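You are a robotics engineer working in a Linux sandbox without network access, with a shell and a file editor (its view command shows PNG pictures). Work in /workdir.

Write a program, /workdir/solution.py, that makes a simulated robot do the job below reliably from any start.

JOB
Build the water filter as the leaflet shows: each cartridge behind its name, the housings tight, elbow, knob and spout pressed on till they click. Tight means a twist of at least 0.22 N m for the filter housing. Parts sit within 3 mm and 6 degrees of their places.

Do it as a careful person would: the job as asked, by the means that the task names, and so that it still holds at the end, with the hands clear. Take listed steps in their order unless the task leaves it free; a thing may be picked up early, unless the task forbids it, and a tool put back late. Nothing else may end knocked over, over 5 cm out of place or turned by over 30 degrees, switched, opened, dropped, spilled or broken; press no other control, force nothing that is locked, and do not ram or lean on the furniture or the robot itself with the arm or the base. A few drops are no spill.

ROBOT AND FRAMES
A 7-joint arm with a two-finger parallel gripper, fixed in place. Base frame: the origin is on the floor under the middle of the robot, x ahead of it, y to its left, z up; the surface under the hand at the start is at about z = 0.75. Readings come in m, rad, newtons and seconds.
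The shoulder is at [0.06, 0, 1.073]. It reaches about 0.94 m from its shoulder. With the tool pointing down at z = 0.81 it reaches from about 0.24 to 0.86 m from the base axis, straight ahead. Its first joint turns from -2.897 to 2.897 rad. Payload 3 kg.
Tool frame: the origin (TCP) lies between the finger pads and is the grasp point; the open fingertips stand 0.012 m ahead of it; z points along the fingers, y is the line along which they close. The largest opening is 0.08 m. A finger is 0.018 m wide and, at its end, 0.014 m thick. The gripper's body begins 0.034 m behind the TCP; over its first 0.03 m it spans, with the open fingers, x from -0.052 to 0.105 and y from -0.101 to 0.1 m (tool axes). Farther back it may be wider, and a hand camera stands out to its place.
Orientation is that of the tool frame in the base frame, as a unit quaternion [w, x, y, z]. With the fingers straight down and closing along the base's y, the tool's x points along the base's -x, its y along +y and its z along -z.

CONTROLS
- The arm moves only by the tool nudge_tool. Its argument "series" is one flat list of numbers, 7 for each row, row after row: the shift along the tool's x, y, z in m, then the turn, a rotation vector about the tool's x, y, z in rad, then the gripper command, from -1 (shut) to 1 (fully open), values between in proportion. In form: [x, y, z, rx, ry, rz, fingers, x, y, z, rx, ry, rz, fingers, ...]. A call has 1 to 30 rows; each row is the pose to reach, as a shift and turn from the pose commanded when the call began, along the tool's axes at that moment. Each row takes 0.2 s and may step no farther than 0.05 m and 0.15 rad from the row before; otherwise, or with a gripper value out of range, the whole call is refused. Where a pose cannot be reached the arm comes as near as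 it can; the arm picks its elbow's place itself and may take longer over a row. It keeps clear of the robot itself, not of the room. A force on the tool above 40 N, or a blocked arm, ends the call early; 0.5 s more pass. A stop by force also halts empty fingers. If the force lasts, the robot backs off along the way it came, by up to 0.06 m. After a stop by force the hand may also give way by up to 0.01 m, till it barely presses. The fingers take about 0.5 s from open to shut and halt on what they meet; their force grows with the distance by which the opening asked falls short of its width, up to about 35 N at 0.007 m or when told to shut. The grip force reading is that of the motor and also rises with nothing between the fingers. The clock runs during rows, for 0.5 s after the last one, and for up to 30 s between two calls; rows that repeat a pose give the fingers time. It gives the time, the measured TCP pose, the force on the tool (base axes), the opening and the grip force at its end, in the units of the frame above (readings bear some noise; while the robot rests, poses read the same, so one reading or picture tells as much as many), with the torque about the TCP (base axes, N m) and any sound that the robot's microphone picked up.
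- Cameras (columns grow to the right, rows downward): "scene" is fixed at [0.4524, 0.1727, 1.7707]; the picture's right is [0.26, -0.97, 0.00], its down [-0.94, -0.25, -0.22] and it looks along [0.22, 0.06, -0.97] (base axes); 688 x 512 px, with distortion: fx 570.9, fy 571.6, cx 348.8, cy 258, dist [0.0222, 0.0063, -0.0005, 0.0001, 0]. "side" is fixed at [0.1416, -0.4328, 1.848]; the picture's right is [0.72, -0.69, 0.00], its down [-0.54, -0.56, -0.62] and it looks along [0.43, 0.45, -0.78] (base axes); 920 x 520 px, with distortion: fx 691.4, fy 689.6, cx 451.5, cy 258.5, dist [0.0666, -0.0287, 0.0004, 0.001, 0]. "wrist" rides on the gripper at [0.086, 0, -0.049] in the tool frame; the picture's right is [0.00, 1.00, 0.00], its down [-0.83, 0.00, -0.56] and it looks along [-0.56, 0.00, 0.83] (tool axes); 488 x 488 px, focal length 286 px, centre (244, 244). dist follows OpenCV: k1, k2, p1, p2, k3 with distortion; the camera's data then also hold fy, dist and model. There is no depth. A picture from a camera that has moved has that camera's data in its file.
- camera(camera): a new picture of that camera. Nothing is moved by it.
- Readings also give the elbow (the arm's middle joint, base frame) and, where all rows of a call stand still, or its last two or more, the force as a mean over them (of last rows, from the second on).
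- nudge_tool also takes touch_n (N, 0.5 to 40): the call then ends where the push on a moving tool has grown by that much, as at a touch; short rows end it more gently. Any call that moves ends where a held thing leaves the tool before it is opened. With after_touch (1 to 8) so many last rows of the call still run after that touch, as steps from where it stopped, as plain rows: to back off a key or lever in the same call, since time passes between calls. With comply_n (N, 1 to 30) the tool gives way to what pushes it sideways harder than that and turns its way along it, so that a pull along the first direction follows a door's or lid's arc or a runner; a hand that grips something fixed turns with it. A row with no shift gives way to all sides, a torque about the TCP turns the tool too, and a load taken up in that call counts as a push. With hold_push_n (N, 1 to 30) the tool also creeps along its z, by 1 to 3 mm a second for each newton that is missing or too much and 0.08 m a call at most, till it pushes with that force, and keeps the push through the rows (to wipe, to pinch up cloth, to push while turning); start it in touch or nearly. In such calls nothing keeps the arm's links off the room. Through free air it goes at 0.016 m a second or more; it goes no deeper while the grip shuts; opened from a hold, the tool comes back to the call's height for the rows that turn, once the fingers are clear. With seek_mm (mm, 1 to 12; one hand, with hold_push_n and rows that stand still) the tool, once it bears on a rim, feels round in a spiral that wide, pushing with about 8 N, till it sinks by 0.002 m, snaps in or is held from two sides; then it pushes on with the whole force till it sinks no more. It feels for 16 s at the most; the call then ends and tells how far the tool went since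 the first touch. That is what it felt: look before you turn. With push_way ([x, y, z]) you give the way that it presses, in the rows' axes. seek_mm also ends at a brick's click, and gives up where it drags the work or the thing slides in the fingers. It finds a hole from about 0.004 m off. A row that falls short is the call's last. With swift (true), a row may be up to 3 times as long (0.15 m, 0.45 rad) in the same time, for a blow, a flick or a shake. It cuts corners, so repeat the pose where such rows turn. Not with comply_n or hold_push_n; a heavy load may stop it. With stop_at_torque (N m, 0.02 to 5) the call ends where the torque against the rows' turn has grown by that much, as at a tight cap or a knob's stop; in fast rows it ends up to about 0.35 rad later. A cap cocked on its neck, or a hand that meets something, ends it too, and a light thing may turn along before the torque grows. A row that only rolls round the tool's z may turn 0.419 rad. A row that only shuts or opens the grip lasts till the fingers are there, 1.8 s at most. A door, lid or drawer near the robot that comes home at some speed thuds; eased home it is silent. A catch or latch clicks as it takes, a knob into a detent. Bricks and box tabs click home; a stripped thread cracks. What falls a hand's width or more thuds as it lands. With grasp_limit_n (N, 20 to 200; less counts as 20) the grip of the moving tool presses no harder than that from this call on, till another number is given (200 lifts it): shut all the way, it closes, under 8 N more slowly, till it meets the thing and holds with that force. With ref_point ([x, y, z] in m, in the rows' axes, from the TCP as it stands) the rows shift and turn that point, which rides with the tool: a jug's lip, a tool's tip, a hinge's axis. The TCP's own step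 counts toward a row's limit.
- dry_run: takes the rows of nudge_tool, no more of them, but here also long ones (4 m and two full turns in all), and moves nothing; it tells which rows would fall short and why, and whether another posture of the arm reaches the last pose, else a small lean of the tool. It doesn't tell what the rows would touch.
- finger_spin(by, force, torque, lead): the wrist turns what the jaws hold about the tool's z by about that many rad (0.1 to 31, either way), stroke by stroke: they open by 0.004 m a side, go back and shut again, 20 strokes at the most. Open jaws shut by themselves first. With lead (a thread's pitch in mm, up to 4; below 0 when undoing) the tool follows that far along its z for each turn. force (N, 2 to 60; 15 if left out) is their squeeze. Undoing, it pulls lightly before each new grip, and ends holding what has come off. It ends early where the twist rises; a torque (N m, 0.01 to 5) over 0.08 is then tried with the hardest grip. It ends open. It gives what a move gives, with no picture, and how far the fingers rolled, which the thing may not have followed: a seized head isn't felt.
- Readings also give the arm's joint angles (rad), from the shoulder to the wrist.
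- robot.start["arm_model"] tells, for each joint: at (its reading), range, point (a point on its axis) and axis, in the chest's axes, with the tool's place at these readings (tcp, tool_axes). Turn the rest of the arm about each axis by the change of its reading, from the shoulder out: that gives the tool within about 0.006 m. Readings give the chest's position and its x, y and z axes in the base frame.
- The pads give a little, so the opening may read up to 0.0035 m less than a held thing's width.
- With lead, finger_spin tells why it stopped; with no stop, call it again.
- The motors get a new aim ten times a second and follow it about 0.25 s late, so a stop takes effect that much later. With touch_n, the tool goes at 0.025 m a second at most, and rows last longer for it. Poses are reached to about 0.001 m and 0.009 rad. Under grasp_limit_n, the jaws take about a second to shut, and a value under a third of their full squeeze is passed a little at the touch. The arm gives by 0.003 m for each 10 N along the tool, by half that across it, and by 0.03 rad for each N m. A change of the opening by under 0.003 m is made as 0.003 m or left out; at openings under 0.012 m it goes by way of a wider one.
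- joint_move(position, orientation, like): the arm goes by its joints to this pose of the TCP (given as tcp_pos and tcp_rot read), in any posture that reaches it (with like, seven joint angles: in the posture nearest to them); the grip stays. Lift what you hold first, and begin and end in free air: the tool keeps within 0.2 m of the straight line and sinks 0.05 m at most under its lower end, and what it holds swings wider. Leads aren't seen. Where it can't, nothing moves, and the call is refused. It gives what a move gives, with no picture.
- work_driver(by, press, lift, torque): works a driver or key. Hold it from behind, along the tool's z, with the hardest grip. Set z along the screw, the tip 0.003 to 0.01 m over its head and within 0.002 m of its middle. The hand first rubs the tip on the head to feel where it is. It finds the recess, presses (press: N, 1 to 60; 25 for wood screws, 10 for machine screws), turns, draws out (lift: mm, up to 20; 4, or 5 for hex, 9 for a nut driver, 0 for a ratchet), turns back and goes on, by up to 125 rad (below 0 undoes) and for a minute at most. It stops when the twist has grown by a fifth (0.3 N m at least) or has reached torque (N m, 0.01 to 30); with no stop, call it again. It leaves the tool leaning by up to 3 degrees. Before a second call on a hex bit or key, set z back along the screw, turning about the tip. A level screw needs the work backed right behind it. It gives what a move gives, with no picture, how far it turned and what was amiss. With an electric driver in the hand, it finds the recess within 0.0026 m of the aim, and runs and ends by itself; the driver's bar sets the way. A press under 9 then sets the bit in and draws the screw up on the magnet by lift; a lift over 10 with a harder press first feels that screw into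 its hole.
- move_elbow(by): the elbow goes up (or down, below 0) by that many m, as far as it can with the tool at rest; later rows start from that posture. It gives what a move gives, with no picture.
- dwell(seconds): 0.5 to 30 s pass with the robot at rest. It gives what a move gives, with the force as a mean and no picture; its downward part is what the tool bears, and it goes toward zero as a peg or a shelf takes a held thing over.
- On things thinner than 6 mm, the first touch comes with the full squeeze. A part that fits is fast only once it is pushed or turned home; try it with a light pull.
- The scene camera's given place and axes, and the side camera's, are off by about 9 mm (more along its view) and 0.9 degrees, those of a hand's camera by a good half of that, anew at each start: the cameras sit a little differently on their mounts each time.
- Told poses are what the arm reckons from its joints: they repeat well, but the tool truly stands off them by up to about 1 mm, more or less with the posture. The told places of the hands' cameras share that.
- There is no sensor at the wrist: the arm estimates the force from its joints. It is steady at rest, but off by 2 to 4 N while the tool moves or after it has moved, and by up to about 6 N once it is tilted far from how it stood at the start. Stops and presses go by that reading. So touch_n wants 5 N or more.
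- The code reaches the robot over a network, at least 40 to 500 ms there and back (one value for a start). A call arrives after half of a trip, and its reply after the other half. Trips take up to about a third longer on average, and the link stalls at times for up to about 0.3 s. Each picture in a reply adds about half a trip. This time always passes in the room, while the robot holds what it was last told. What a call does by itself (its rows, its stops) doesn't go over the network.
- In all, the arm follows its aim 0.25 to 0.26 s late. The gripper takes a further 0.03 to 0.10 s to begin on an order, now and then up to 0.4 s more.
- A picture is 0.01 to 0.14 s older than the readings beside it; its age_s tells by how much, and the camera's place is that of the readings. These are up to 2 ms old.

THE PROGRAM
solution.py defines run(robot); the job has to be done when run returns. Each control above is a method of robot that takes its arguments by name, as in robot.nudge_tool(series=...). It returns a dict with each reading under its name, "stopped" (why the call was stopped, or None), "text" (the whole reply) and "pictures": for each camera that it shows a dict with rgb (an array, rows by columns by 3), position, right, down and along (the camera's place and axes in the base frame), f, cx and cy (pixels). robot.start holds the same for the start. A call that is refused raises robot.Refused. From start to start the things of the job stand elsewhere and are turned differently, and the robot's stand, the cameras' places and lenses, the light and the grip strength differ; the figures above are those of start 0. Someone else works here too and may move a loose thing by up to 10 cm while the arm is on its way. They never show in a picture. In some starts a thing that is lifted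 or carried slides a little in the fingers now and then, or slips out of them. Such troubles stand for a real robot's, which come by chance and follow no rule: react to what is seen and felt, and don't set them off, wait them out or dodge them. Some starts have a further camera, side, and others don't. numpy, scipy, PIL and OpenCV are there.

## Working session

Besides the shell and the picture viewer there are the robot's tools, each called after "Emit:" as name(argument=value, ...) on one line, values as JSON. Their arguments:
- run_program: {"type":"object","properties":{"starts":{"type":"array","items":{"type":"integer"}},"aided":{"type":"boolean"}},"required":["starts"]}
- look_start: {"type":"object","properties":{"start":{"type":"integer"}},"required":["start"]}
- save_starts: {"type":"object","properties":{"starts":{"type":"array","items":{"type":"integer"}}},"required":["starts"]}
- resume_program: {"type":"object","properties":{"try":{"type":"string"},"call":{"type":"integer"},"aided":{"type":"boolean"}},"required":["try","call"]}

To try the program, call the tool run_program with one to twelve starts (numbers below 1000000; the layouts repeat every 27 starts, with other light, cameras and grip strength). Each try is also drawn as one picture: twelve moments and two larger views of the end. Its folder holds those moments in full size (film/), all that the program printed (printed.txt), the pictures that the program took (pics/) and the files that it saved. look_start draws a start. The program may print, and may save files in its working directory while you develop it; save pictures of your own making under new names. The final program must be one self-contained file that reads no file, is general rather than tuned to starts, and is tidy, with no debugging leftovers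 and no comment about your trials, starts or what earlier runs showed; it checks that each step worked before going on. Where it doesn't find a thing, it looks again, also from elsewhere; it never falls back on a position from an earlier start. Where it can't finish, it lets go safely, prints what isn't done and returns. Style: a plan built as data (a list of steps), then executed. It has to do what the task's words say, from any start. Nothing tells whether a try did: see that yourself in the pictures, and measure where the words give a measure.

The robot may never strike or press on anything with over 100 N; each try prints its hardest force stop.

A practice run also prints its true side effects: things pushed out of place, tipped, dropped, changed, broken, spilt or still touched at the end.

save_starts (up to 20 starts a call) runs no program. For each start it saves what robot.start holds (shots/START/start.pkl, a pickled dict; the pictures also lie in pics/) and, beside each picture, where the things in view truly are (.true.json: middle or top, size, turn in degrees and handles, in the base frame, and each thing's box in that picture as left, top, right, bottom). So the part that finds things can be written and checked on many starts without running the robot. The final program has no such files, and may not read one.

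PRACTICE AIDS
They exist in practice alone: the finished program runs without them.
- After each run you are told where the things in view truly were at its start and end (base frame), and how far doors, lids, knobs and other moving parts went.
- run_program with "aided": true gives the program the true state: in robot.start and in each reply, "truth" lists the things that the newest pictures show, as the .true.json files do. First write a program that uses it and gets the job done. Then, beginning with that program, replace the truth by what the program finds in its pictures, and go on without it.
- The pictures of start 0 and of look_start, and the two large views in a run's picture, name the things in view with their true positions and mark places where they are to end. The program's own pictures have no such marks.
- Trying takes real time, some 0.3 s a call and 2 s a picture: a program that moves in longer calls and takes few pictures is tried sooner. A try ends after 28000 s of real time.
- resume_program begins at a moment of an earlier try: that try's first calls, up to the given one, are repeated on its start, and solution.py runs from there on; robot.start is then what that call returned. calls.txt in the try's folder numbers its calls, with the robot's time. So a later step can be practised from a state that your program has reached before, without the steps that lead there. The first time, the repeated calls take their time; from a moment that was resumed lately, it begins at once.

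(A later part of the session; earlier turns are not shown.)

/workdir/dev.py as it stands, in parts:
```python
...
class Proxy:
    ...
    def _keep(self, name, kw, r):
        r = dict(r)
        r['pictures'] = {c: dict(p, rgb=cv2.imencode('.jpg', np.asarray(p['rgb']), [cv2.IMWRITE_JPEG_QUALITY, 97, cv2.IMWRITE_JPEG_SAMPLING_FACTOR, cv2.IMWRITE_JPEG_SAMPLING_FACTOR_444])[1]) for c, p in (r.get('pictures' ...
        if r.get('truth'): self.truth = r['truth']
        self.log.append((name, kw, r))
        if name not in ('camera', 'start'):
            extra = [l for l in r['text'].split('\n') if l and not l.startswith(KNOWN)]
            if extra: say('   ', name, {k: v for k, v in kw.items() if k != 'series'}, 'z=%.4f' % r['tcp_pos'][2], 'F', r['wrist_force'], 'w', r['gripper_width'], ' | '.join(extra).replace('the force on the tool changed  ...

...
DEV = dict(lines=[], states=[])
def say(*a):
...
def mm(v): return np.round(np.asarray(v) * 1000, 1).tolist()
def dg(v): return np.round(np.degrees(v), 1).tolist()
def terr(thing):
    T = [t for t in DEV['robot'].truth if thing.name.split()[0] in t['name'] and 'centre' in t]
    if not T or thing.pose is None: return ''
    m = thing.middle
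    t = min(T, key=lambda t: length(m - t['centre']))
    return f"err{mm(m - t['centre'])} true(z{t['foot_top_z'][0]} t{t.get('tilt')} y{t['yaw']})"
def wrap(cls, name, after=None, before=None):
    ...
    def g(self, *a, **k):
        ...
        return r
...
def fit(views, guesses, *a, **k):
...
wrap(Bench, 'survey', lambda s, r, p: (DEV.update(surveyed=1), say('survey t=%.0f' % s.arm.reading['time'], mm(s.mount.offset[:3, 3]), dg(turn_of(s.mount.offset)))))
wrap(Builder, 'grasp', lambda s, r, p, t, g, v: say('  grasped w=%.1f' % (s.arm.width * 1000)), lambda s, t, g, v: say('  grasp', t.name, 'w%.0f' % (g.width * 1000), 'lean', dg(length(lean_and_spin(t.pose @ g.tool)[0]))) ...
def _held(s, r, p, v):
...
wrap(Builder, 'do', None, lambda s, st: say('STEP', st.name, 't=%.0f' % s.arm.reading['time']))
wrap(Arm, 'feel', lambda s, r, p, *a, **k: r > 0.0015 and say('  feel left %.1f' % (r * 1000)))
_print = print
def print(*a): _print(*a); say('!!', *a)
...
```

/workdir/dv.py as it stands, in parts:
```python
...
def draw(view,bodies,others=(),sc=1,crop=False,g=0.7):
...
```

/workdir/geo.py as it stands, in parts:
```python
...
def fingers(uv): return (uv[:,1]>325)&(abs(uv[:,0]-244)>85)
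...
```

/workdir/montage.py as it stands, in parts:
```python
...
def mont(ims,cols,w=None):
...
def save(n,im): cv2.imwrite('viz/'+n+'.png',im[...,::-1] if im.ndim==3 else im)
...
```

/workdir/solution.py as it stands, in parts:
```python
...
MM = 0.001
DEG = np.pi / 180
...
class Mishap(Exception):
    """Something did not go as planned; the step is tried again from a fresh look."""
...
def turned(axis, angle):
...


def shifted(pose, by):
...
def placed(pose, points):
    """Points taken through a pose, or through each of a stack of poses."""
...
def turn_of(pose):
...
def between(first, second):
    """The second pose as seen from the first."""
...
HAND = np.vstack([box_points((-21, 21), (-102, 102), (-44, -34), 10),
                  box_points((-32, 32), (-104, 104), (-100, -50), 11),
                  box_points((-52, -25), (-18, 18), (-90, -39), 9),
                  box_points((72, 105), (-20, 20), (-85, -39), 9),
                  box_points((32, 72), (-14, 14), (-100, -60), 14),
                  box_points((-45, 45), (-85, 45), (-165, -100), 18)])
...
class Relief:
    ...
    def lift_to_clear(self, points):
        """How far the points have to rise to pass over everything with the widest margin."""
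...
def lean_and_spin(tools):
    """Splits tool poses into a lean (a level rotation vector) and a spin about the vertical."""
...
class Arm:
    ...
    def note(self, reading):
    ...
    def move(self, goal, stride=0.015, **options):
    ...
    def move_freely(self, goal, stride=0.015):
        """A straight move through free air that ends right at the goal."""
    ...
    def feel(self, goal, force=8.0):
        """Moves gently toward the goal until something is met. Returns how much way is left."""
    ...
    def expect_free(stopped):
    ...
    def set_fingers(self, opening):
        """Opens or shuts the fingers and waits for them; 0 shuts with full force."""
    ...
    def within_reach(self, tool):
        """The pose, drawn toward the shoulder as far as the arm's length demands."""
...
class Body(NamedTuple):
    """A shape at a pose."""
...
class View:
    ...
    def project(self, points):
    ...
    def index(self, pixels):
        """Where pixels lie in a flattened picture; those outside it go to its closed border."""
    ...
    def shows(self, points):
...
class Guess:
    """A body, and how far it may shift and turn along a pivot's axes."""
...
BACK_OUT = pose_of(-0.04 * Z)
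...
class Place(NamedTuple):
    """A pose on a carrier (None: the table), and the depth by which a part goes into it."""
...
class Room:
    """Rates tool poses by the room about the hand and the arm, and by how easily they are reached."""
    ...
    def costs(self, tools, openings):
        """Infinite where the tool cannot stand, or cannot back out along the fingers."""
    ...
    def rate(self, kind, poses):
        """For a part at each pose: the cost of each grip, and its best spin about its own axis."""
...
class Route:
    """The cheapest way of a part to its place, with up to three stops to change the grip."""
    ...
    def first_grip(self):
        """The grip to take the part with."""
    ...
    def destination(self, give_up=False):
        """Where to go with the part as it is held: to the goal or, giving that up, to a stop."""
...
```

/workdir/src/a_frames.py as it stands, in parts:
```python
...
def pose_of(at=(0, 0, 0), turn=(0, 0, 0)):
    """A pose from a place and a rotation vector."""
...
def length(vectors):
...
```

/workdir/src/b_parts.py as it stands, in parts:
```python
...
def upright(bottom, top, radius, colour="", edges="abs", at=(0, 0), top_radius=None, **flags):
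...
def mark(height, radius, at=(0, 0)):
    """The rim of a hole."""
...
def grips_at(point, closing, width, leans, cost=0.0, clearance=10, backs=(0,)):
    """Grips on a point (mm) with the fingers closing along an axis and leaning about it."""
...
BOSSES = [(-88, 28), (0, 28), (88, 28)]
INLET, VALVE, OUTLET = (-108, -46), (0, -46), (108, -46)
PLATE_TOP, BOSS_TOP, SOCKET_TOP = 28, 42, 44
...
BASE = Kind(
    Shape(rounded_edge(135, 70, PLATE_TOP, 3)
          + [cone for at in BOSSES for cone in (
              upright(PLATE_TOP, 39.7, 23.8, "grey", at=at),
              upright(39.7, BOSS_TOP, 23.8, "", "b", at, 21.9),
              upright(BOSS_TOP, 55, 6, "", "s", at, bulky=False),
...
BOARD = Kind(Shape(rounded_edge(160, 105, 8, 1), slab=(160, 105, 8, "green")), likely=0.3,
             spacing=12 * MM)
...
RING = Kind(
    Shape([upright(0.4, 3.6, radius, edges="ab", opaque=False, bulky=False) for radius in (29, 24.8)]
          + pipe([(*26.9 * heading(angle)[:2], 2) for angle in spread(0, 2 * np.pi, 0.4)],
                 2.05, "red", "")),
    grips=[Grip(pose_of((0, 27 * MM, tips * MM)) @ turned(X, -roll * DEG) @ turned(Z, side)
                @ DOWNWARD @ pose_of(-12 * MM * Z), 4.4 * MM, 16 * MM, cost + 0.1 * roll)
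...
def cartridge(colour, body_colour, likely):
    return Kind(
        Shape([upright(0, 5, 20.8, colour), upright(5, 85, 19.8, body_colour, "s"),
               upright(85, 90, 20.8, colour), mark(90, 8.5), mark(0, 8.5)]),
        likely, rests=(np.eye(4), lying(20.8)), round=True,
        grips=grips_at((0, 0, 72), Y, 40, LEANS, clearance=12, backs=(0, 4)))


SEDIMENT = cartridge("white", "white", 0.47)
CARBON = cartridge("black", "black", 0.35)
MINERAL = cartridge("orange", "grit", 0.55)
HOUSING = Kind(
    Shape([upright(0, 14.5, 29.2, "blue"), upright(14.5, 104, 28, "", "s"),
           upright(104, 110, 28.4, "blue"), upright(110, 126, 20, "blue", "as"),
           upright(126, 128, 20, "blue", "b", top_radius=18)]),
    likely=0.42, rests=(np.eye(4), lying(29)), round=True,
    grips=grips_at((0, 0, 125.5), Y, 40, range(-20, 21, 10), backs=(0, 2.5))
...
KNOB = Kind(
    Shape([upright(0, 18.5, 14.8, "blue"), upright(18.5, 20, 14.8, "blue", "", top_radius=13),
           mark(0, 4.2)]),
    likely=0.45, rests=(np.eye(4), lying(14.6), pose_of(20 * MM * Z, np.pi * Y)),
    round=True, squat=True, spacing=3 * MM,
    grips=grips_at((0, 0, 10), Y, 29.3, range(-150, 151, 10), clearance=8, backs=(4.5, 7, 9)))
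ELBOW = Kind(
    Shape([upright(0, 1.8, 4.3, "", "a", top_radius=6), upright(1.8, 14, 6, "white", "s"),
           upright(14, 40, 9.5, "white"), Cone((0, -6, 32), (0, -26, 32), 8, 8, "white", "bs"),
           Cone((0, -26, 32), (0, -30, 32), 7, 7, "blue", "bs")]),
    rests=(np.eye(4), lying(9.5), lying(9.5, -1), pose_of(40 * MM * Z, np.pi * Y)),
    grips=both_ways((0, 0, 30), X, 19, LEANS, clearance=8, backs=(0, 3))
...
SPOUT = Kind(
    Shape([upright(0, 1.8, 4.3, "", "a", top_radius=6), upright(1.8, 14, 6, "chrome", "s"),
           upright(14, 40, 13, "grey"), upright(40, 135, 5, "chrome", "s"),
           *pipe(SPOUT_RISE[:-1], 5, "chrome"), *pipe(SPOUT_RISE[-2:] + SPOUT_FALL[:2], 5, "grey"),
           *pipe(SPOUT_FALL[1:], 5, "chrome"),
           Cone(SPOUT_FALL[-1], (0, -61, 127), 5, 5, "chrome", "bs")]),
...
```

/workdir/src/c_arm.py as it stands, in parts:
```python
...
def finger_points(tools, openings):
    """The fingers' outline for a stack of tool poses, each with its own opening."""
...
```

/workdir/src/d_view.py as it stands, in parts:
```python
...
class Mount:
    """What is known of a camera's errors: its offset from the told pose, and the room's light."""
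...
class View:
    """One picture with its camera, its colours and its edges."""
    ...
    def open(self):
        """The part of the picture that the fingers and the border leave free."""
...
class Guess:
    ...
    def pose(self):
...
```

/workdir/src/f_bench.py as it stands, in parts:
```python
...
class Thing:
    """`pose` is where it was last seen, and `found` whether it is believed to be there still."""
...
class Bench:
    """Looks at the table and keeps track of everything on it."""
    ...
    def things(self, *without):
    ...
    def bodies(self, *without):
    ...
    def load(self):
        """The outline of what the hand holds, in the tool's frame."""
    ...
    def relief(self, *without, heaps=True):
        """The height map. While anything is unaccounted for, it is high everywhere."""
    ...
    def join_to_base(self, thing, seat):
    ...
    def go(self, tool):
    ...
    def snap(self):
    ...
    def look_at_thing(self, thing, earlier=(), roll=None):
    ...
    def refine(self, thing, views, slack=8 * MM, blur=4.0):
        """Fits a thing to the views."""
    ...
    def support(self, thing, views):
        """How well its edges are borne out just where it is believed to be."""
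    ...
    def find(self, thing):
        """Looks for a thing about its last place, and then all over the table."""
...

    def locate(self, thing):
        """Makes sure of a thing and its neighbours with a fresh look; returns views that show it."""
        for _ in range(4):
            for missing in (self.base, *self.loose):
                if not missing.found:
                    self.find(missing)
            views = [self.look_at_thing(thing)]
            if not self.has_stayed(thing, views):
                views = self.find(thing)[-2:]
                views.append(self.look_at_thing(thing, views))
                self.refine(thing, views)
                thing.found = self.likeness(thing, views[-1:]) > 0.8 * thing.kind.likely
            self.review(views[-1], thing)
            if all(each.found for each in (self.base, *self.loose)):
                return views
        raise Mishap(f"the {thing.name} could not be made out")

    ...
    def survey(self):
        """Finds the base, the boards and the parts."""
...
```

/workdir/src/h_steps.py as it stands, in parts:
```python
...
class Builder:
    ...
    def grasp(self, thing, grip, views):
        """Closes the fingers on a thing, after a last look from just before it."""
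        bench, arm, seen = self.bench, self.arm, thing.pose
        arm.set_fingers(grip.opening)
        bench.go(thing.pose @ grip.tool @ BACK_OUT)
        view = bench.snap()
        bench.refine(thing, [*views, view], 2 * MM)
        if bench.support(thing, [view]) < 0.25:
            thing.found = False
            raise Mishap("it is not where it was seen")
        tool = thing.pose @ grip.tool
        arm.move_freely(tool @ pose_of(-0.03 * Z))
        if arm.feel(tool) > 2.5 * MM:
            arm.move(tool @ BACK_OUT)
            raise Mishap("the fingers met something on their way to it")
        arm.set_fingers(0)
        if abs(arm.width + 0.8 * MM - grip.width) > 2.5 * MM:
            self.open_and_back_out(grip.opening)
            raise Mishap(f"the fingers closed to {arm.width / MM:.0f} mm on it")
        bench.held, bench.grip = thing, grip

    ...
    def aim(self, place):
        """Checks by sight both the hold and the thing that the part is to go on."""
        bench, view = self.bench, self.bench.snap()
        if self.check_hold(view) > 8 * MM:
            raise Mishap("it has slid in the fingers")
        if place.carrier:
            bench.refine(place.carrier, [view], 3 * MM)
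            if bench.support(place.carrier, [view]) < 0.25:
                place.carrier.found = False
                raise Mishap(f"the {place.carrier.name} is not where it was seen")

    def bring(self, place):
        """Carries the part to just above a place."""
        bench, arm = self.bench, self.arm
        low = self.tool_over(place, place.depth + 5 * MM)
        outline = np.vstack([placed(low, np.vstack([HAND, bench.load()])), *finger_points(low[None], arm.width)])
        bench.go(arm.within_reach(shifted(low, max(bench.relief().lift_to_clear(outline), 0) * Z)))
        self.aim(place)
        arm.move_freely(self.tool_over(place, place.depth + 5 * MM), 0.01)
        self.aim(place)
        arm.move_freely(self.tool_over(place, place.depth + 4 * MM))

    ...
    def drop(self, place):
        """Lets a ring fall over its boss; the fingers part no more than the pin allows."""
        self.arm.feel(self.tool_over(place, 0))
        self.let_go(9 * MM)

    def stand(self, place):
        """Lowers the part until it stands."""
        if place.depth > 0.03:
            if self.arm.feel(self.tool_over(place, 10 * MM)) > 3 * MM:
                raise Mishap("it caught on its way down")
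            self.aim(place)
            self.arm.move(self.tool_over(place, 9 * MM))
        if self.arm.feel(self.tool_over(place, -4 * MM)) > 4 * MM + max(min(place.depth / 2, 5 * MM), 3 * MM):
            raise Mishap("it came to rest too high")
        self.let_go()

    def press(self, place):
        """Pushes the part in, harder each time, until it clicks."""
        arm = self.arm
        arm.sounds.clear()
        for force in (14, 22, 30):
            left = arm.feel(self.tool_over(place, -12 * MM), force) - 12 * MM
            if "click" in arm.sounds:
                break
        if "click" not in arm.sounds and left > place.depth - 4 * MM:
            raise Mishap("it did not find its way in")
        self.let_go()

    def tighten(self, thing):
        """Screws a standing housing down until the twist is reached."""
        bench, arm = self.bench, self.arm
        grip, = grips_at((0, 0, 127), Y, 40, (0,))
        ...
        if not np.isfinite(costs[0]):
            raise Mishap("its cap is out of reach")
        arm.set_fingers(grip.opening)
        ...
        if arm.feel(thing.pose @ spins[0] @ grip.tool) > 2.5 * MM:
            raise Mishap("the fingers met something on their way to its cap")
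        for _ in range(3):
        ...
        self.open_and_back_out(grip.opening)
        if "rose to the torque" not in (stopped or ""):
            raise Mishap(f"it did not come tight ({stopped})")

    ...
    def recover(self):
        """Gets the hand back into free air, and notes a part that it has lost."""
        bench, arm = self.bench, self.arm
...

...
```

```bash
cd /workdir && head -75 runs/014_start1/trace.txt | cut -c1-190; echo; tail -32 runs/014_start6/trace.txt | head -18| cut -c1-190
```

```text
[26]   support base 0.76 err[0.7, -0.4, -4.8] true(z0.75 t0 y-32.0)
[26]   support base 0.76 err[0.7, -0.4, -4.8] true(z0.75 t0 y-32.0)
[26]   support base 0.73 err[0.7, -0.4, -4.8] true(z0.75 t0 y-32.0)
[26]   support base 0.72 err[0.7, -0.4, -4.8] true(z0.75 t0 y-32.0)
[42] survey t=127 [-2.1, -2.8, 9.4] [0.3, 0.4, 0.1]
[42] STEP seal ring t=127
[45]   stayed seal ring True 0.81 err[0.3, 0.1, -2.2] true(z0.766 t0 y92.0)
[45]   grasp seal ring w4 lean 2.6
[49]   support seal ring 0.74 err[0.2, -0.2, -0.3] true(z0.766 t0 y92.0)
[52]   grasped w=4.6
[54]   hold [-0.0, 0.4, 2.2] [2.6, 0.1, -0.8] sup 0.68 err[1.8, 0.3, -1.4] true(z0.79 t2 y91.0)
[54]   bring to base lean 1.3
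[57]   hold [-0.3, -0.0, -0.5] [0.1, -0.5, -1.3] sup 0.66 err[0.0, -2.1, -1.0] true(z0.816 t1 y-62.0)
[57]   support base 0.64 err[-0.2, -1.0, -6.1] true(z0.75 t0 y-32.0)
[59]   hold [-0.1, -0.2, 0.2] [0.0, 0.5, 0.7] sup 0.70 err[-0.1, -1.7, -0.8] true(z0.8 t1 y-64.0)
[59]   support base 0.60 err[-0.2, -1.4, -6.1] true(z0.75 t0 y-32.0)
[68]   inspect seal ring [0.6, -1.3] 2.4 sup [0.74, 0.87] err[1.1, -1.0, -1.6] true(z0.778 t0 y-63.0)
[68] STEP seal ring t=217
[71]   stayed seal ring True 0.82 err[0.7, -0.6, -1.8] true(z0.766 t0 y92.0)
[71]   grasp seal ring w4 lean 0.8
[75]   support seal ring 0.75 err[0.2, -0.1, -0.0] true(z0.766 t0 y92.0)
[79]   grasped w=3.7
[81]   hold [0.1, 0.8, 1.6] [3.9, -0.8, -1.4] sup 0.59 err[0.9, 1.5, -0.8] true(z0.79 t4 y90.0)
[81]   bring to base lean 3.8
[84]   hold [-0.1, -0.2, 1.8] [-3.0, 1.5, 0.1] sup 0.65 err[0.9, 1.0, -1.1] true(z0.81 t3 y87.0)
[84]   support base 0.75 err[0.5, -0.4, -6.0] true(z0.75 t0 y-32.0)
[87]   hold [0.3, 0.0, -0.8] [-0.2, -0.8, 1.0] sup 0.61 err[1.3, 0.5, -0.3] true(z0.801 t0 y87.0)
[87]   support base 0.71 err[0.7, -0.7, -5.9] true(z0.75 t0 y-32.0)
[98]   inspect seal ring [0.3, -0.5] 2.7 sup [0.74, 0.9] err[-0.2, 0.2, -0.9] true(z0.778 t0 y88.0)
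[98] STEP seal ring t=277
[101]   stayed seal ring True 0.80 err[0.1, 0.3, -1.5] true(z0.766 t0 y92.0)
[101]   grasp seal ring w4 lean 0.9
[104]   support seal ring 0.69 err[0.3, 0.3, -0.1] true(z0.766 t0 y92.0)
[107]   grasped w=4.6
[109]   hold [-0.1, -0.1, 2.0] [0.2, 0.8, -0.5] sup 0.63 err[0.8, 1.0, -1.2] true(z0.788 t1 y92.0)
[109]   bring to base lean 0.6
[112]   hold [0.1, 0.1, -0.5] [-0.5, -0.9, 0.2] sup 0.67 err[0.8, -1.0, -0.1] true(z0.814 t1 y0.0)
[112]   support base 0.69 err[-0.1, -0.9, -5.8] true(z0.75 t0 y-32.0)
[115]   hold [-0.1, -0.3, -0.3] [-0.0, 0.1, -0.1] sup 0.66 err[1.0, -1.0, -0.4] true(z0.799 t1 y0.0)
[115]   support base 0.60 err[0.1, -0.8, -6.0] true(z0.75 t0 y-32.0)
[126]   inspect seal ring [0.7, -1.4] 4.1 sup [0.74, 0.9] err[0.5, -0.7, -1.3] true(z0.778 t0 y-1.0)
[126] STEP sediment cartridge t=336
[129]   stayed sediment cartridge True 0.60 err[-0.5, -0.1, 0.9] true(z0.758 t0 y155.0)
[129]   grasp sediment cartridge w40 lean 29.9
[134]   support sediment cartridge 0.66 err[0.3, 0.4, 0.5] true(z0.758 t0 y155.0)
[138]   grasped w=40.2
[140]   hold [2.1, 0.3, -0.6] [0.2, -0.6, 0.6] sup 0.63 err[1.6, 0.3, 2.4] true(z0.782 t1 y155.0)
[140]   bring to base lean 30.3
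[144]   hold [-0.5, -0.7, 1.3] [0.6, -0.6, 0.6] sup 0.65 err[1.2, -1.0, 0.6] true(z0.812 t0 y5.0)
[144]   support base 0.76 err[0.3, -0.6, -6.0] true(z0.75 t0 y-32.0)
[147]   hold [-0.1, -0.5, -1.1] [0.2, -0.0, 0.0] sup 0.61 err[0.7, -1.2, 1.7] true(z0.812 t1 y4.0)
[147]   support base 0.75 err[0.2, -0.7, -6.0] true(z0.75 t0 y-32.0)
[149]     nudge_tool {'touch_n': 8.0} z=0.8648 F [-0.9, 1.0, 1.3] w 0.0402 stopped in row 5: TOUCH; the commanded pose now lies on the row's line, as far along as the tool got
[150]     nudge_tool {'touch_n': 8.0} z=0.8648 F [-0.4, 0.8, 1.6] w 0.0402 stopped in row 2: TOUCH; the commanded pose now lies on the row's line, as far along as the tool got
[150]   feel left 6.1
[158]   inspect sediment cartridge [1.0, 0.0] 1.4 sup [0.78, 0.66] err[1.2, -1.5, -0.1] true(z0.792 t0 y4.0)
[158] STEP carbon cartridge t=413
[161]   stayed carbon cartridge True 0.67 err[0.6, -0.1, -0.4] true(z0.758 t0 y92.0)
[161]   grasp carbon cartridge w40 lean 0.1
[167]   support carbon cartridge 0.72 err[0.0, 0.1, -0.0] true(z0.758 t0 y92.0)
[170]   grasped w=40.6
[172]   hold [-3.2, 0.1, 0.4] [0.5, -1.1, 0.0] sup 0.82 err[-3.3, -1.8, -0.6] true(z0.783 t0 y92.0)
[172]   bring to base lean 1.2
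[175]   hold [-0.1, -0.1, -0.4] [-0.3, -3.0, 0.2] sup 0.74 err[-2.8, 3.5, -0.0] true(z0.813 t1 y15.0)
[175]   support base 0.73 err[0.3, -0.3, -5.9] true(z0.75 t0 y-32.0)
[177]   hold [-0.1, -0.4, 0.0] [0.4, -0.9, 0.8] sup 0.75 err[-3.1, 4.5, -0.5] true(z0.812 t3 y15.0)
[177]   support base 0.73 err[0.6, -0.3, -5.9] true(z0.75 t0 y-32.0)
[180]     nudge_tool {'touch_n': 8.0} z=0.8808 F [0.2, 0.9, -0.9] w 0.0406 stopped in row 3: TOUCH; the commanded pose now lies on the row's line, as far along as the tool got
[181]     nudge_tool {'touch_n': 8.0} z=0.8807 F [-0.2, 0.4, 0.0] w 0.0406 stopped in row 3: TOUCH; the commanded pose now lies on the row's line, as far along as the tool got
[181]   feel left 20.6
[181] !! carbon cartridge: it came to rest too high
[183]   hold [-0.3, 0.1, 0.4] [-0.0, -0.0, -0.2] sup 0.75 err[-3.4, 4.3, -0.9] true(z0.831 t5 y17.0)
[183]   bring to base lean 5.0
[186]   hold [-0.5, 0.0, -0.0] [0.7, 0.4, 0.2] sup 0.73 err[6.9, 1.2, -1.1] true(z0.813 t5 y-104.0)
[186]   support base 0.73 err[0.1, -0.5, -5.8] true(z0.75 t0 y-32.0)

[118]   inspect seal ring [0.8, -2.0] 4.2 sup [0.63, 0.74] err[0.4, -0.3, -2.5] true(z0.778 t0 y83.0)
[118] STEP seal ring t=290
[121]   stayed seal ring True 0.77 err[-0.4, 0.3, -2.0] true(z0.766 t0 y90.0)
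[121]   grasp seal ring w4 lean 2.0
[125]   support seal ring 0.65 err[-0.4, -0.0, -0.4] true(z0.766 t0 y90.0)
[128]   grasped w=4.8
[130]   hold [-0.4, 0.1, 0.3] [1.0, 3.3, -2.5] sup 0.47 err[0.3, 1.9, -0.1] true(z0.789 t3 y89.0)
[130]   bring to base lean 3.4
[133]   hold [2.0, 1.1, 2.6] [2.3, -4.2, -2.3] sup 0.69 err[-0.5, 1.3, -1.3] true(z0.812 t5 y139.0)
[133]   support base 0.61 err[0.1, 0.1, -6.4] true(z0.75 t0 y-22.0)
[135]   hold [0.4, 0.2, -0.9] [-0.3, 0.1, 1.6] sup 0.68 err[-0.4, 0.3, -1.1] true(z0.8 t1 y137.0)
[135]   support base 0.59 err[0.1, 0.2, -6.6] true(z0.75 t0 y-22.0)
[146]   inspect seal ring [0.5, -1.9] 6.0 sup [0.63, 0.82] err[0.7, -0.4, -2.5] true(z0.778 t0 y138.0)
[149]   stayed seal ring True 0.71 err[0.6, 0.5, -2.4] true(z0.778 t0 y138.0)
[149] !! seal ring: no grip leads to its place
[153]   stayed seal ring True 0.71 err[0.3, 0.4, -3.4] true(z0.778 t0 y138.0)
[153] !! seal ring: no grip leads to its place
[157]   stayed seal ring True 0.70 err[0.3, 0.4, -3.2] true(z0.778 t0 y138.0)
```

```bash
cd /workdir && cat >> dv.py <<'E'
KINDS={'seal ring':RING,'sediment cartridge':SEDIMENT,'carbon cartridge':CARBON,'mineral cartridge':MINERAL,'housing':HOUSING,'elbow':ELBOW,'knob':KNOB,'spout':SPOUT,'base':BASE,'board':BOARD}
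def load_run(pat,calls=None):
    """views by call number, each with .state"""
    d=sorted(glob.glob(f'/workdir/runs/{pat}'))[-1]
    log=pickle.load(open(d+'/log.pkl','rb')); S={s['call']:s for s in pickle.load(open(d+'/states.pkl','rb'))}; out={}
    for c,(n,k,r) in enumerate(log):
        if 'tcp_pos' in r: tool=pose_of(r['tcp_pos'],Rotation.from_quat(np.roll(r['tcp_rot'],-1)).as_rotvec()); w=r['gripper_width']
        if c in S and (calls is None or (calls(S[c]) if callable(calls) else c in calls)):
            m=Mount(); m.offset,m.cast=S[c]['off'],S[c]['cast']; p=dict(r['pictures']['wrist']); p['rgb']=cv2.imdecode(p['rgb'],1)
            v=View(p,m,np.split(finger_points(tool[None],w)[0],2)); v.tool,v.width,v.truth,v.call,v.state=tool,w,r.get('truth'),c,S[c]
            v.things=[Thing(n,KINDS[n],p,f) for n,p,f in S[c]['things']]
            v.held=S[c]['held'] and Thing(S[c]['held'],KINDS[S[c]['held']],tool@np.linalg.inv(S[c]['grip'][0]),True)
            out[c]=v
    return out
def label(im,t):
    im=np.ascontiguousarray(np.uint8(im)); cv2.putText(im,str(t),(4,18),0,.6,(255,255,0),2); return im
E
cat > sh.py <<'E'
# usage: sh.py RUN scale cols calls...
from dv import *
V=load_run(sys.argv[1],[int(c) for c in sys.argv[4:]]); ims=[]
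for c,v in V.items():
    B=[t.body for t in v.things if t.found and t.name!='board' and not (v.held and t.name==v.held.name and length(t.middle-v.held.middle)<.2 and t.pose[2,3]>.76 and t is min([u for u in v.things if u.name==t.name and u.found],key=lambda u:length(u.middle-v.held.middle)))]+([v.held.body] if v.held else [])
    ims.append(label(draw(v,[] if os.environ.get('RAW') else B,sc=float(sys.argv[2])),c))
save('m',mont(ims,int(sys.argv[3])))
E
python sh.py 014_start1 1.25 3 54 59 140 147 172 177
```

```text
(no output)
```

View /workdir/viz/m.png

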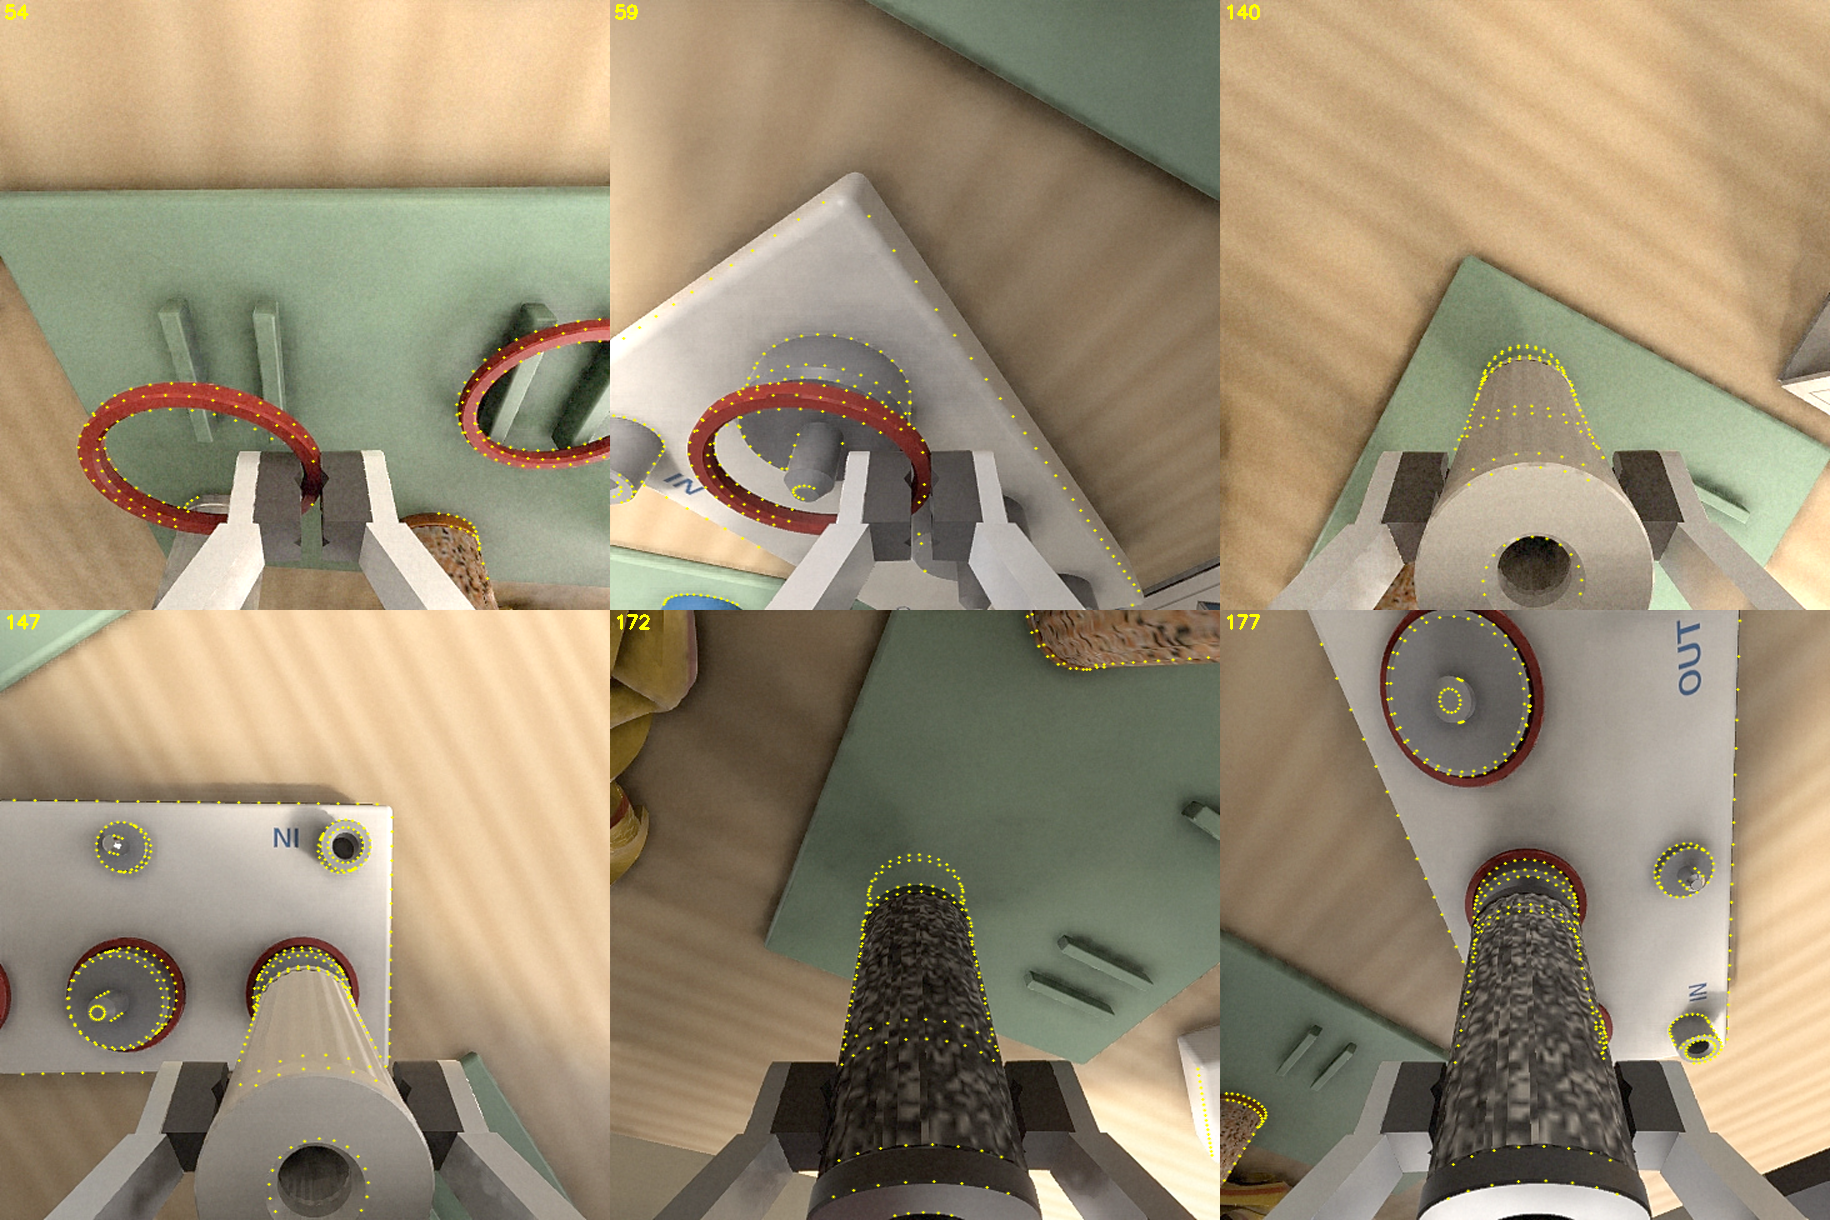

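```bash
cd /workdir && python - <<'E'
s=open('src/b_parts.py').read()
s=s.replace("upright(85, 90, 20.8, colour), mark(90, 8.5), mark(0, 8.5)]),","upright(85, 90, 20.8, colour), mark(90, 6.5), mark(0, 6.5)]),")
open('src/b_parts.py','w').write(s)
s=open('src/f_bench.py').read()
s=s.replace('''    def locate(self, thing):
''','''    def find_missing(self):
        for thing in (self.base, *self.loose):
            if not thing.found:
                self.find(thing)

    def locate(self, thing):
''').replace('''            for missing in (self.base, *self.loose):
                if not missing.found:
                    self.find(missing)
''','''            self.find_missing()
''')
open('src/f_bench.py','w').write(s)
E
cat > src/h_hand.py <<'E'


# ---------------------------------------------------------------------------------------------
# Taking, carrying and fastening
# ---------------------------------------------------------------------------------------------

TIGHTENING_TORQUE = 0.32
THREAD_PITCH = 3.0
SLIDES = [pose_of((x * MM, 0, z * MM), pitch * DEG * Y)
          for x, z, pitch in ((0, 0, 0), (-6, 0, 0), (6, 0, 0), (0, -6, 0), (0, 6, 0), (0, 0, -7),
                              (0, 0, 7), (0, 0, -16), (0, 0, 16))]


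class Hold:
    """Follows a part in the fingers by how its look changes from the moment of the grasp."""

    def __init__(self, kind, in_hand, tool, view):
        self.shape = kind.shape
        self.doubt = np.r_[2 * MM, 0.5 * MM, 2 * MM, np.array([1.5, 3, 3]) * DEG]
        self.doubt[3:] *= 2 if kind is RING else 1
        first = self.appearance(in_hand, tool, view, 2)
        self.bias, self.clarity = between(first.pose, tool @ in_hand), first.support

    def appearance(self, in_hand, tool, view, blur):
        guess = Guess(Body(self.shape, tool @ in_hand), tool, self.doubt)
        fit([view], [guess], blur=blur)
        return guess

    def update(self, in_hand, tool, view):
        """The part's pose in the tool's frame, given where it was before."""
        best = self.appearance(in_hand, tool, view, 2)
        if best.support < self.clarity - 0.12:
            rival = max((self.appearance(slide @ in_hand, tool, view, 6) for slide in SLIDES),
                        key=lambda guess: guess.support)
            if rival.support > best.support + 0.08:
                best = rival
        before, after = (placed(pose, self.shape.outline)
                         for pose in (tool @ in_hand, best.pose @ self.bias))
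        moved = length(view.project(after) - view.project(before))[view.shows(before)]
        return between(tool, best.pose @ self.bias) if (moved > 2.0).mean() > 0.3 else in_hand


class Hand:
    """What the hand can do with things. Each action checks itself, and raises Mishap if amiss."""

    def __init__(self, bench):
        self.bench, self.arm, self.hold = bench, bench.arm, None

    def approach(self, thing, grip, views):
        """Brings the open fingers round a thing, after a last look from just before it."""
        bench, arm = self.bench, self.arm
        arm.set_fingers(grip.opening)
        bench.go(thing.pose @ grip.tool @ BACK_OUT)
        view = bench.snap()
        bench.refine(thing, [*views, view], 2 * MM)
        if bench.support(thing, [view]) < 0.25:
            thing.found = False
            raise Mishap("it is not where it was seen")
        tool = thing.pose @ grip.tool
        arm.move_freely(tool @ pose_of(-0.03 * Z))
        if arm.feel(tool) > 2.5 * MM:
            arm.move(tool @ BACK_OUT)
            raise Mishap("the fingers met something on their way to it")

    def grasp(self, thing, grip, views):
        bench, arm = self.bench, self.arm
        self.approach(thing, grip, views)
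        arm.set_fingers(0)
        if abs(arm.width - grip.width) > 3 * MM:
            self.back_out(grip.opening)
            raise Mishap("the fingers did not close on it as they should")
        bench.held, bench.grip = thing, grip
        self.hold = Hold(thing.kind, bench.in_hand, arm.pose, bench.snap())

    def rise(self, height):
        arm = self.arm
        return arm.move(arm.within_reach(shifted(arm.pose, height * Z)), 0.006)

    def back_out(self, opening):
        arm = self.arm
        arm.set_fingers(opening)
        arm.expect_free(arm.move(arm.within_reach(arm.pose @ BACK_OUT), 0.008))

    def let_go(self, opening=None):
        bench = self.bench
        bench.held.pose, bench.held = self.arm.pose @ bench.in_hand, None
        self.back_out(opening or bench.grip.opening)

    def check_hold(self, view):
        """Sees how the part sits in the fingers. Returns how far it has strayed."""
        bench, before = self.bench, self.bench.load()
        in_hand = self.hold.update(bench.in_hand, self.arm.pose, view)
        bench.grip = bench.grip._replace(tool=np.linalg.inv(in_hand))
        return length(bench.load() - before).max()

    def over(self, place, height):
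        """The tool's pose that has the part at some height over a place."""
        return shifted(place.pose, height * Z) @ self.bench.grip.tool

    def aim(self, place):
        """Checks by sight both the hold and the thing that the part is to go on."""
        bench, view = self.bench, self.bench.snap()
        if self.check_hold(view) > 6 * MM:
            raise Mishap("it has slid in the fingers")
        if place.carrier:
            bench.refine(place.carrier, [view], 2 * MM)
            if bench.support(place.carrier, [view]) < 0.25:
                place.carrier.found = False
                raise Mishap(f"the {place.carrier.name} is not where it was seen")

    def bring(self, place):
        """Carries the part to just above a place."""
        bench, arm = self.bench, self.arm
        low = self.over(place, place.depth + 5 * MM)
        outline = np.vstack([placed(low, np.vstack([HAND, bench.load()])),
                             *finger_points(low[None], arm.width)])
        bench.go(arm.within_reach(shifted(low, max(bench.relief().lift_to_clear(outline), 0) * Z)))
        self.aim(place)
        arm.move_freely(self.over(place, place.depth + 5 * MM), 0.01)
        self.aim(place)
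        arm.move_freely(self.over(place, place.depth + 4 * MM))

    def drop(self, place):
        """Lets a ring fall over its boss; the fingers part no more than the pin allows."""
        self.arm.feel(self.over(place, 0))
        self.let_go(9 * MM)

    def stand(self, place):
        """Lowers the part until it stands, and lets go."""
        if place.depth > 0.03:
            if self.arm.feel(self.over(place, 12 * MM)) > 3 * MM:
                raise Mishap("it caught on its way down")
            self.aim(place)
            self.arm.move(self.over(place, 11 * MM))
        if self.arm.feel(self.over(place, -4 * MM)) > 9 * MM:
            raise Mishap("it came to rest too high")
        self.let_go()

    def press(self, place):
        """Pushes the part in, harder each time, until it clicks, and lets go."""
        arm = self.arm
        arm.sounds.clear()
        for force in (14, 22, 30):
            left = arm.feel(self.over(place, -12 * MM), force) - 12 * MM
            if "click" in arm.sounds:
                break
        if "click" not in arm.sounds and left > place.depth - 4 * MM:
            raise Mishap("it did not find its way in")
        self.let_go()

    def tighten(self, thing):
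        """Screws a standing housing down until the twist is reached."""
        bench, arm = self.bench, self.arm
        grip, = grips_at((0, 0, 127), Y, 40, (0,))
        (costs,), (spins,) = Room(bench, thing).rate(replace(thing.kind, grips=[grip]), [thing.pose])
        if not np.isfinite(costs[0]):
            raise Mishap("its cap is out of reach")
        tool = thing.pose @ spins[0] @ grip.tool
        arm.set_fingers(grip.opening)
        if length((tool @ BACK_OUT - arm.pose)[:3, 3]) > 0.01 or length(turn_of(between(tool, arm.pose))) > 0.1:
            bench.go(tool @ BACK_OUT)
        if arm.feel(tool) > 2.5 * MM:
            raise Mishap("the fingers met something on their way to its cap")
        for _ in range(3):
            stopped = arm.note(bench.robot.finger_spin(by=16, force=30, torque=TIGHTENING_TORQUE,
                                                       lead=THREAD_PITCH))
            if stopped:
                break
        self.back_out(grip.opening)
        if "rose to the torque" not in (stopped or ""):
            raise Mishap(f"it did not come tight ({stopped})")

    def recover(self):
        """Gets the hand back into free air, and notes a part that it has lost."""
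        bench, arm = self.bench, self.arm
        if bench.held and arm.width < bench.grip.width / 2:
            lost, bench.held = bench.held, None
            lost.pose, lost.found = arm.pose @ bench.in_hand, False
            arm.note(bench.robot.dwell(seconds=2))
        self.rise(0.025)
E
cat > src/i_plan.py <<'E'


# ---------------------------------------------------------------------------------------------
# The plan and its execution
# ---------------------------------------------------------------------------------------------

ATTEMPTS = 12


class Step(NamedTuple):
    """A part and its seat on the base (mm).

    It is let go `release` above the seat, after going `depth` into or over what takes it.
    `fasten` takes it there from just above; `secure` follows once it stands by itself.
    """
    name: str
    kind: Kind
    at: tuple
    height: float
    depth: float
    fasten: Callable
    release: float = 0.0
    secure: Callable = None

    @property
    def seat(self):
        return pose_of(np.r_[self.at, self.height] * MM)

    def goal(self, base):
        return Place(base, shifted(self.seat, self.release * MM * Z), self.depth * MM)

    def misfit(self, base, thing):
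        """How far a part is aside of the seat and above it, and by what angle it is turned."""
        offset = between(base.pose @ self.seat, thing.pose)
        angle = np.arccos(min(offset[2, 2], 1)) if self.kind.round else length(turn_of(offset))
        return length(offset[:2, 3]), offset[2, 3], angle

    def is_engaged(self, base, thing):
        aside, above, angle = self.misfit(base, thing)
        return thing.found and aside < 3 * MM and above < 10 * MM and angle < 8 * DEG

    def is_home(self, base, thing):
        aside, above, angle = self.misfit(base, thing)
        return aside < 2.5 * MM and above < 2.2 * MM and angle < 5 * DEG


class Builder:
    """Carries out the steps of a plan, and checks each of them."""

    def __init__(self, robot, plan):
        self.robot, self.to_do = robot, list(plan)
        self.bench = Bench(robot, [Thing(step.name, step.kind) for step in plan])
        self.hand = Hand(self.bench)

    def attempt(self, name, stage):
        """Repeats a stage until it tells of success."""
        troubled = False
        for _ in range(ATTEMPTS):
            try:
                if troubled:
                    self.hand.recover()
                troubled = False
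                if stage():
                    return True
            except (Mishap, self.robot.Refused) as trouble:
                print(f"{name}: {trouble}")
                troubled = True
        return False

    def inspect(self, thing):
        """Looks at a part on the base from two sides, and fits both."""
        bench, base = self.bench, self.bench.base
        views = [bench.look_at_thing(thing)]
        views.append(bench.look_at_thing(thing, views))
        doubt = np.r_[np.array([3, 3, 3]) * MM, np.array([1.5, 1.5, 4]) * DEG]
        guesses = [base.guess(), Guess(thing.body, pose_of(thing.middle), doubt)]
        fit(views, guesses, bench.bodies(base, thing), blur=4)
        for each, guess in zip((base, thing), guesses):
            each.pose, each.found = guess.pose, guess.support > 0.3
        if not (base.found and thing.found):
            raise Mishap("it is not to be seen in its place")

    def take(self, step, thing):
        bench = self.bench
        views = bench.locate(thing)
        self.hand.grasp(thing, Route(bench, thing, step.goal(bench.base)).first_grip(), views)

    def deliver(self, step, thing):
        """Takes a part to its place and tells so, or else to a stop where the grip is changed."""
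        bench, hand = self.bench, self.hand
        if not bench.held:
            self.take(step, thing)
            bench.arm.expect_free(hand.rise(0.025))
        hand.check_hold(bench.snap())
        bench.find_missing()
        place = Route(bench, thing, step.goal(bench.base)).destination()
        hand.bring(place)
        if place.carrier is not bench.base:
            hand.stand(place)
            return False
        step.fasten(hand, place)
        thing.pose = bench.base.pose @ step.goal(bench.base).local
        return True

    def advance(self, step, thing):
        """Takes a part one stage on. Tells whether it is now home."""
        bench, base = self.bench, self.bench.base
        if bench.held or not step.is_engaged(base, thing):
            if not self.deliver(step, thing):
                return False
        elif step.fasten is Hand.press:
            self.take(step, thing)
            self.hand.press(Route(bench, thing, step.goal(base)).destination())
        if step.secure:
            step.secure(self.hand, thing)
        thing.pose = base.pose @ step.seat
        self.inspect(thing)
        return step.is_home(base, thing)

    def do(self, step):
        bench = self.bench
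        thing = next(thing for thing in bench.loose if thing.kind is step.kind)
        if not self.attempt(step.name, lambda: self.advance(step, thing)):
            return False
        bench.join_to_base(thing, step.seat)
        return True

    def build(self):
        self.bench.survey()
        while self.to_do and self.do(self.to_do[0]):
            self.to_do.pop(0)


PLAN = [
    *(Step("seal ring", RING, boss, PLATE_TOP, 0, Hand.drop, release=17) for boss in BOSSES),
    Step("sediment cartridge", SEDIMENT, BOSSES[0], BOSS_TOP, 16, Hand.stand),
    Step("carbon cartridge", CARBON, BOSSES[1], BOSS_TOP, 16, Hand.stand),
    Step("mineral cartridge", MINERAL, BOSSES[2], BOSS_TOP, 16, Hand.stand),
    *(Step("housing", HOUSING, boss, 32, 94, Hand.stand, release=6, secure=Hand.tighten)
      for boss in BOSSES),
    Step("elbow", ELBOW, INLET, 30, 14, Hand.press),
    Step("knob", KNOB, VALVE, 33.3, 12, Hand.press),
    Step("spout", SPOUT, OUTLET, 30, 14, Hand.press),
]


def run(robot):
    builder = Builder(robot, PLAN)
    builder.build()
    print("Not done:", [step.name for step in builder.to_do])
E
rm src/h_steps.py
python - <<'E'
s=open('/workdir/dev.py').read()
a=s.index("wrap(Builder, 'grasp'"); b=s.index("wrap(Arm, 'feel'")
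s=s[:a]+'''wrap(Hand, 'grasp', lambda s, r, p, t, g, v: say('  grasped w=%.1f' % (s.arm.width * 1000), 'bias', mm(s.hold.bias[:3, 3]), dg(turn_of(s.hold.bias)), '%.2f' % s.hold.clarity), lambda s, t, g, v: say('  grasp', t.name, 'w%.0f' % (g.width * 1000), 'lean', dg(length(lean_and_spin(t.pose @ g.tool)[0]))))
def _held(s, r, p, v):
    b = s.bench; d = b.in_hand @ np.linalg.inv(p); b.bodies()
    say('  hold', *((mm(d[:3, 3]), dg(turn_of(d))) if r > 1e-6 else ()), 'sup %.2f' % DEV['g'][0].support, terr(b.held))
wrap(Hand, 'check_hold', _held, lambda s, v: s.bench.in_hand)
wrap(Hand, 'bring', None, lambda s, p: say('  bring to', p.carrier.name if p.carrier else 'table', 'lean', dg(length(lean_and_spin(s.over(p, 0))[0]))))
wrap(Builder, 'inspect', lambda s, r, p, t: say('  inspect', t.name, mm(s.to_do[0].misfit(s.bench.base, t)[:2]), dg(s.to_do[0].misfit(s.bench.base, t)[2]), 'sup', [round(g.support, 2) for g in DEV['g']], terr(t)))
wrap(Builder, 'do', None, lambda s, st: say('STEP', st.name, 't=%.0f' % s.bench.arm.reading['time']))
'''+s[b:]
s=s.replace("m = thing.middle\n","m = thing.middle if thing.name != 'base' else thing.pose[:3, 3] + 0.029 * Z\n").replace("""    return f"err{mm(m - t['centre'])} true(z{t['foot_top_z'][0]} t{t.get('tilt')} y{t['yaw']})\"""","""    return f"err{mm(m - t['centre'])}" + ('' if thing.name == 'base' else f" z{t['foot_top_z'][0]} t{t.get('tilt')}" + ('' if thing.kind.round else f" y{t['yaw']}"))""")
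s=s.replace(".replace('the force on the tool changed by as much as was asked', 'TOUCH')",".replace('the force on the tool changed by as much as was asked', 'TOUCH').replace(\"; the commanded pose now lies on the row's line, as far along as the tool got\", '')")
open('/workdir/dev.py','w').write(s)
E
cat > mk.sh <<'E'
cd /workdir; cat src/*.py dev.py > solution.py && python -c "import solution"
E
sh mk.sh
```

```text
(no output)
```

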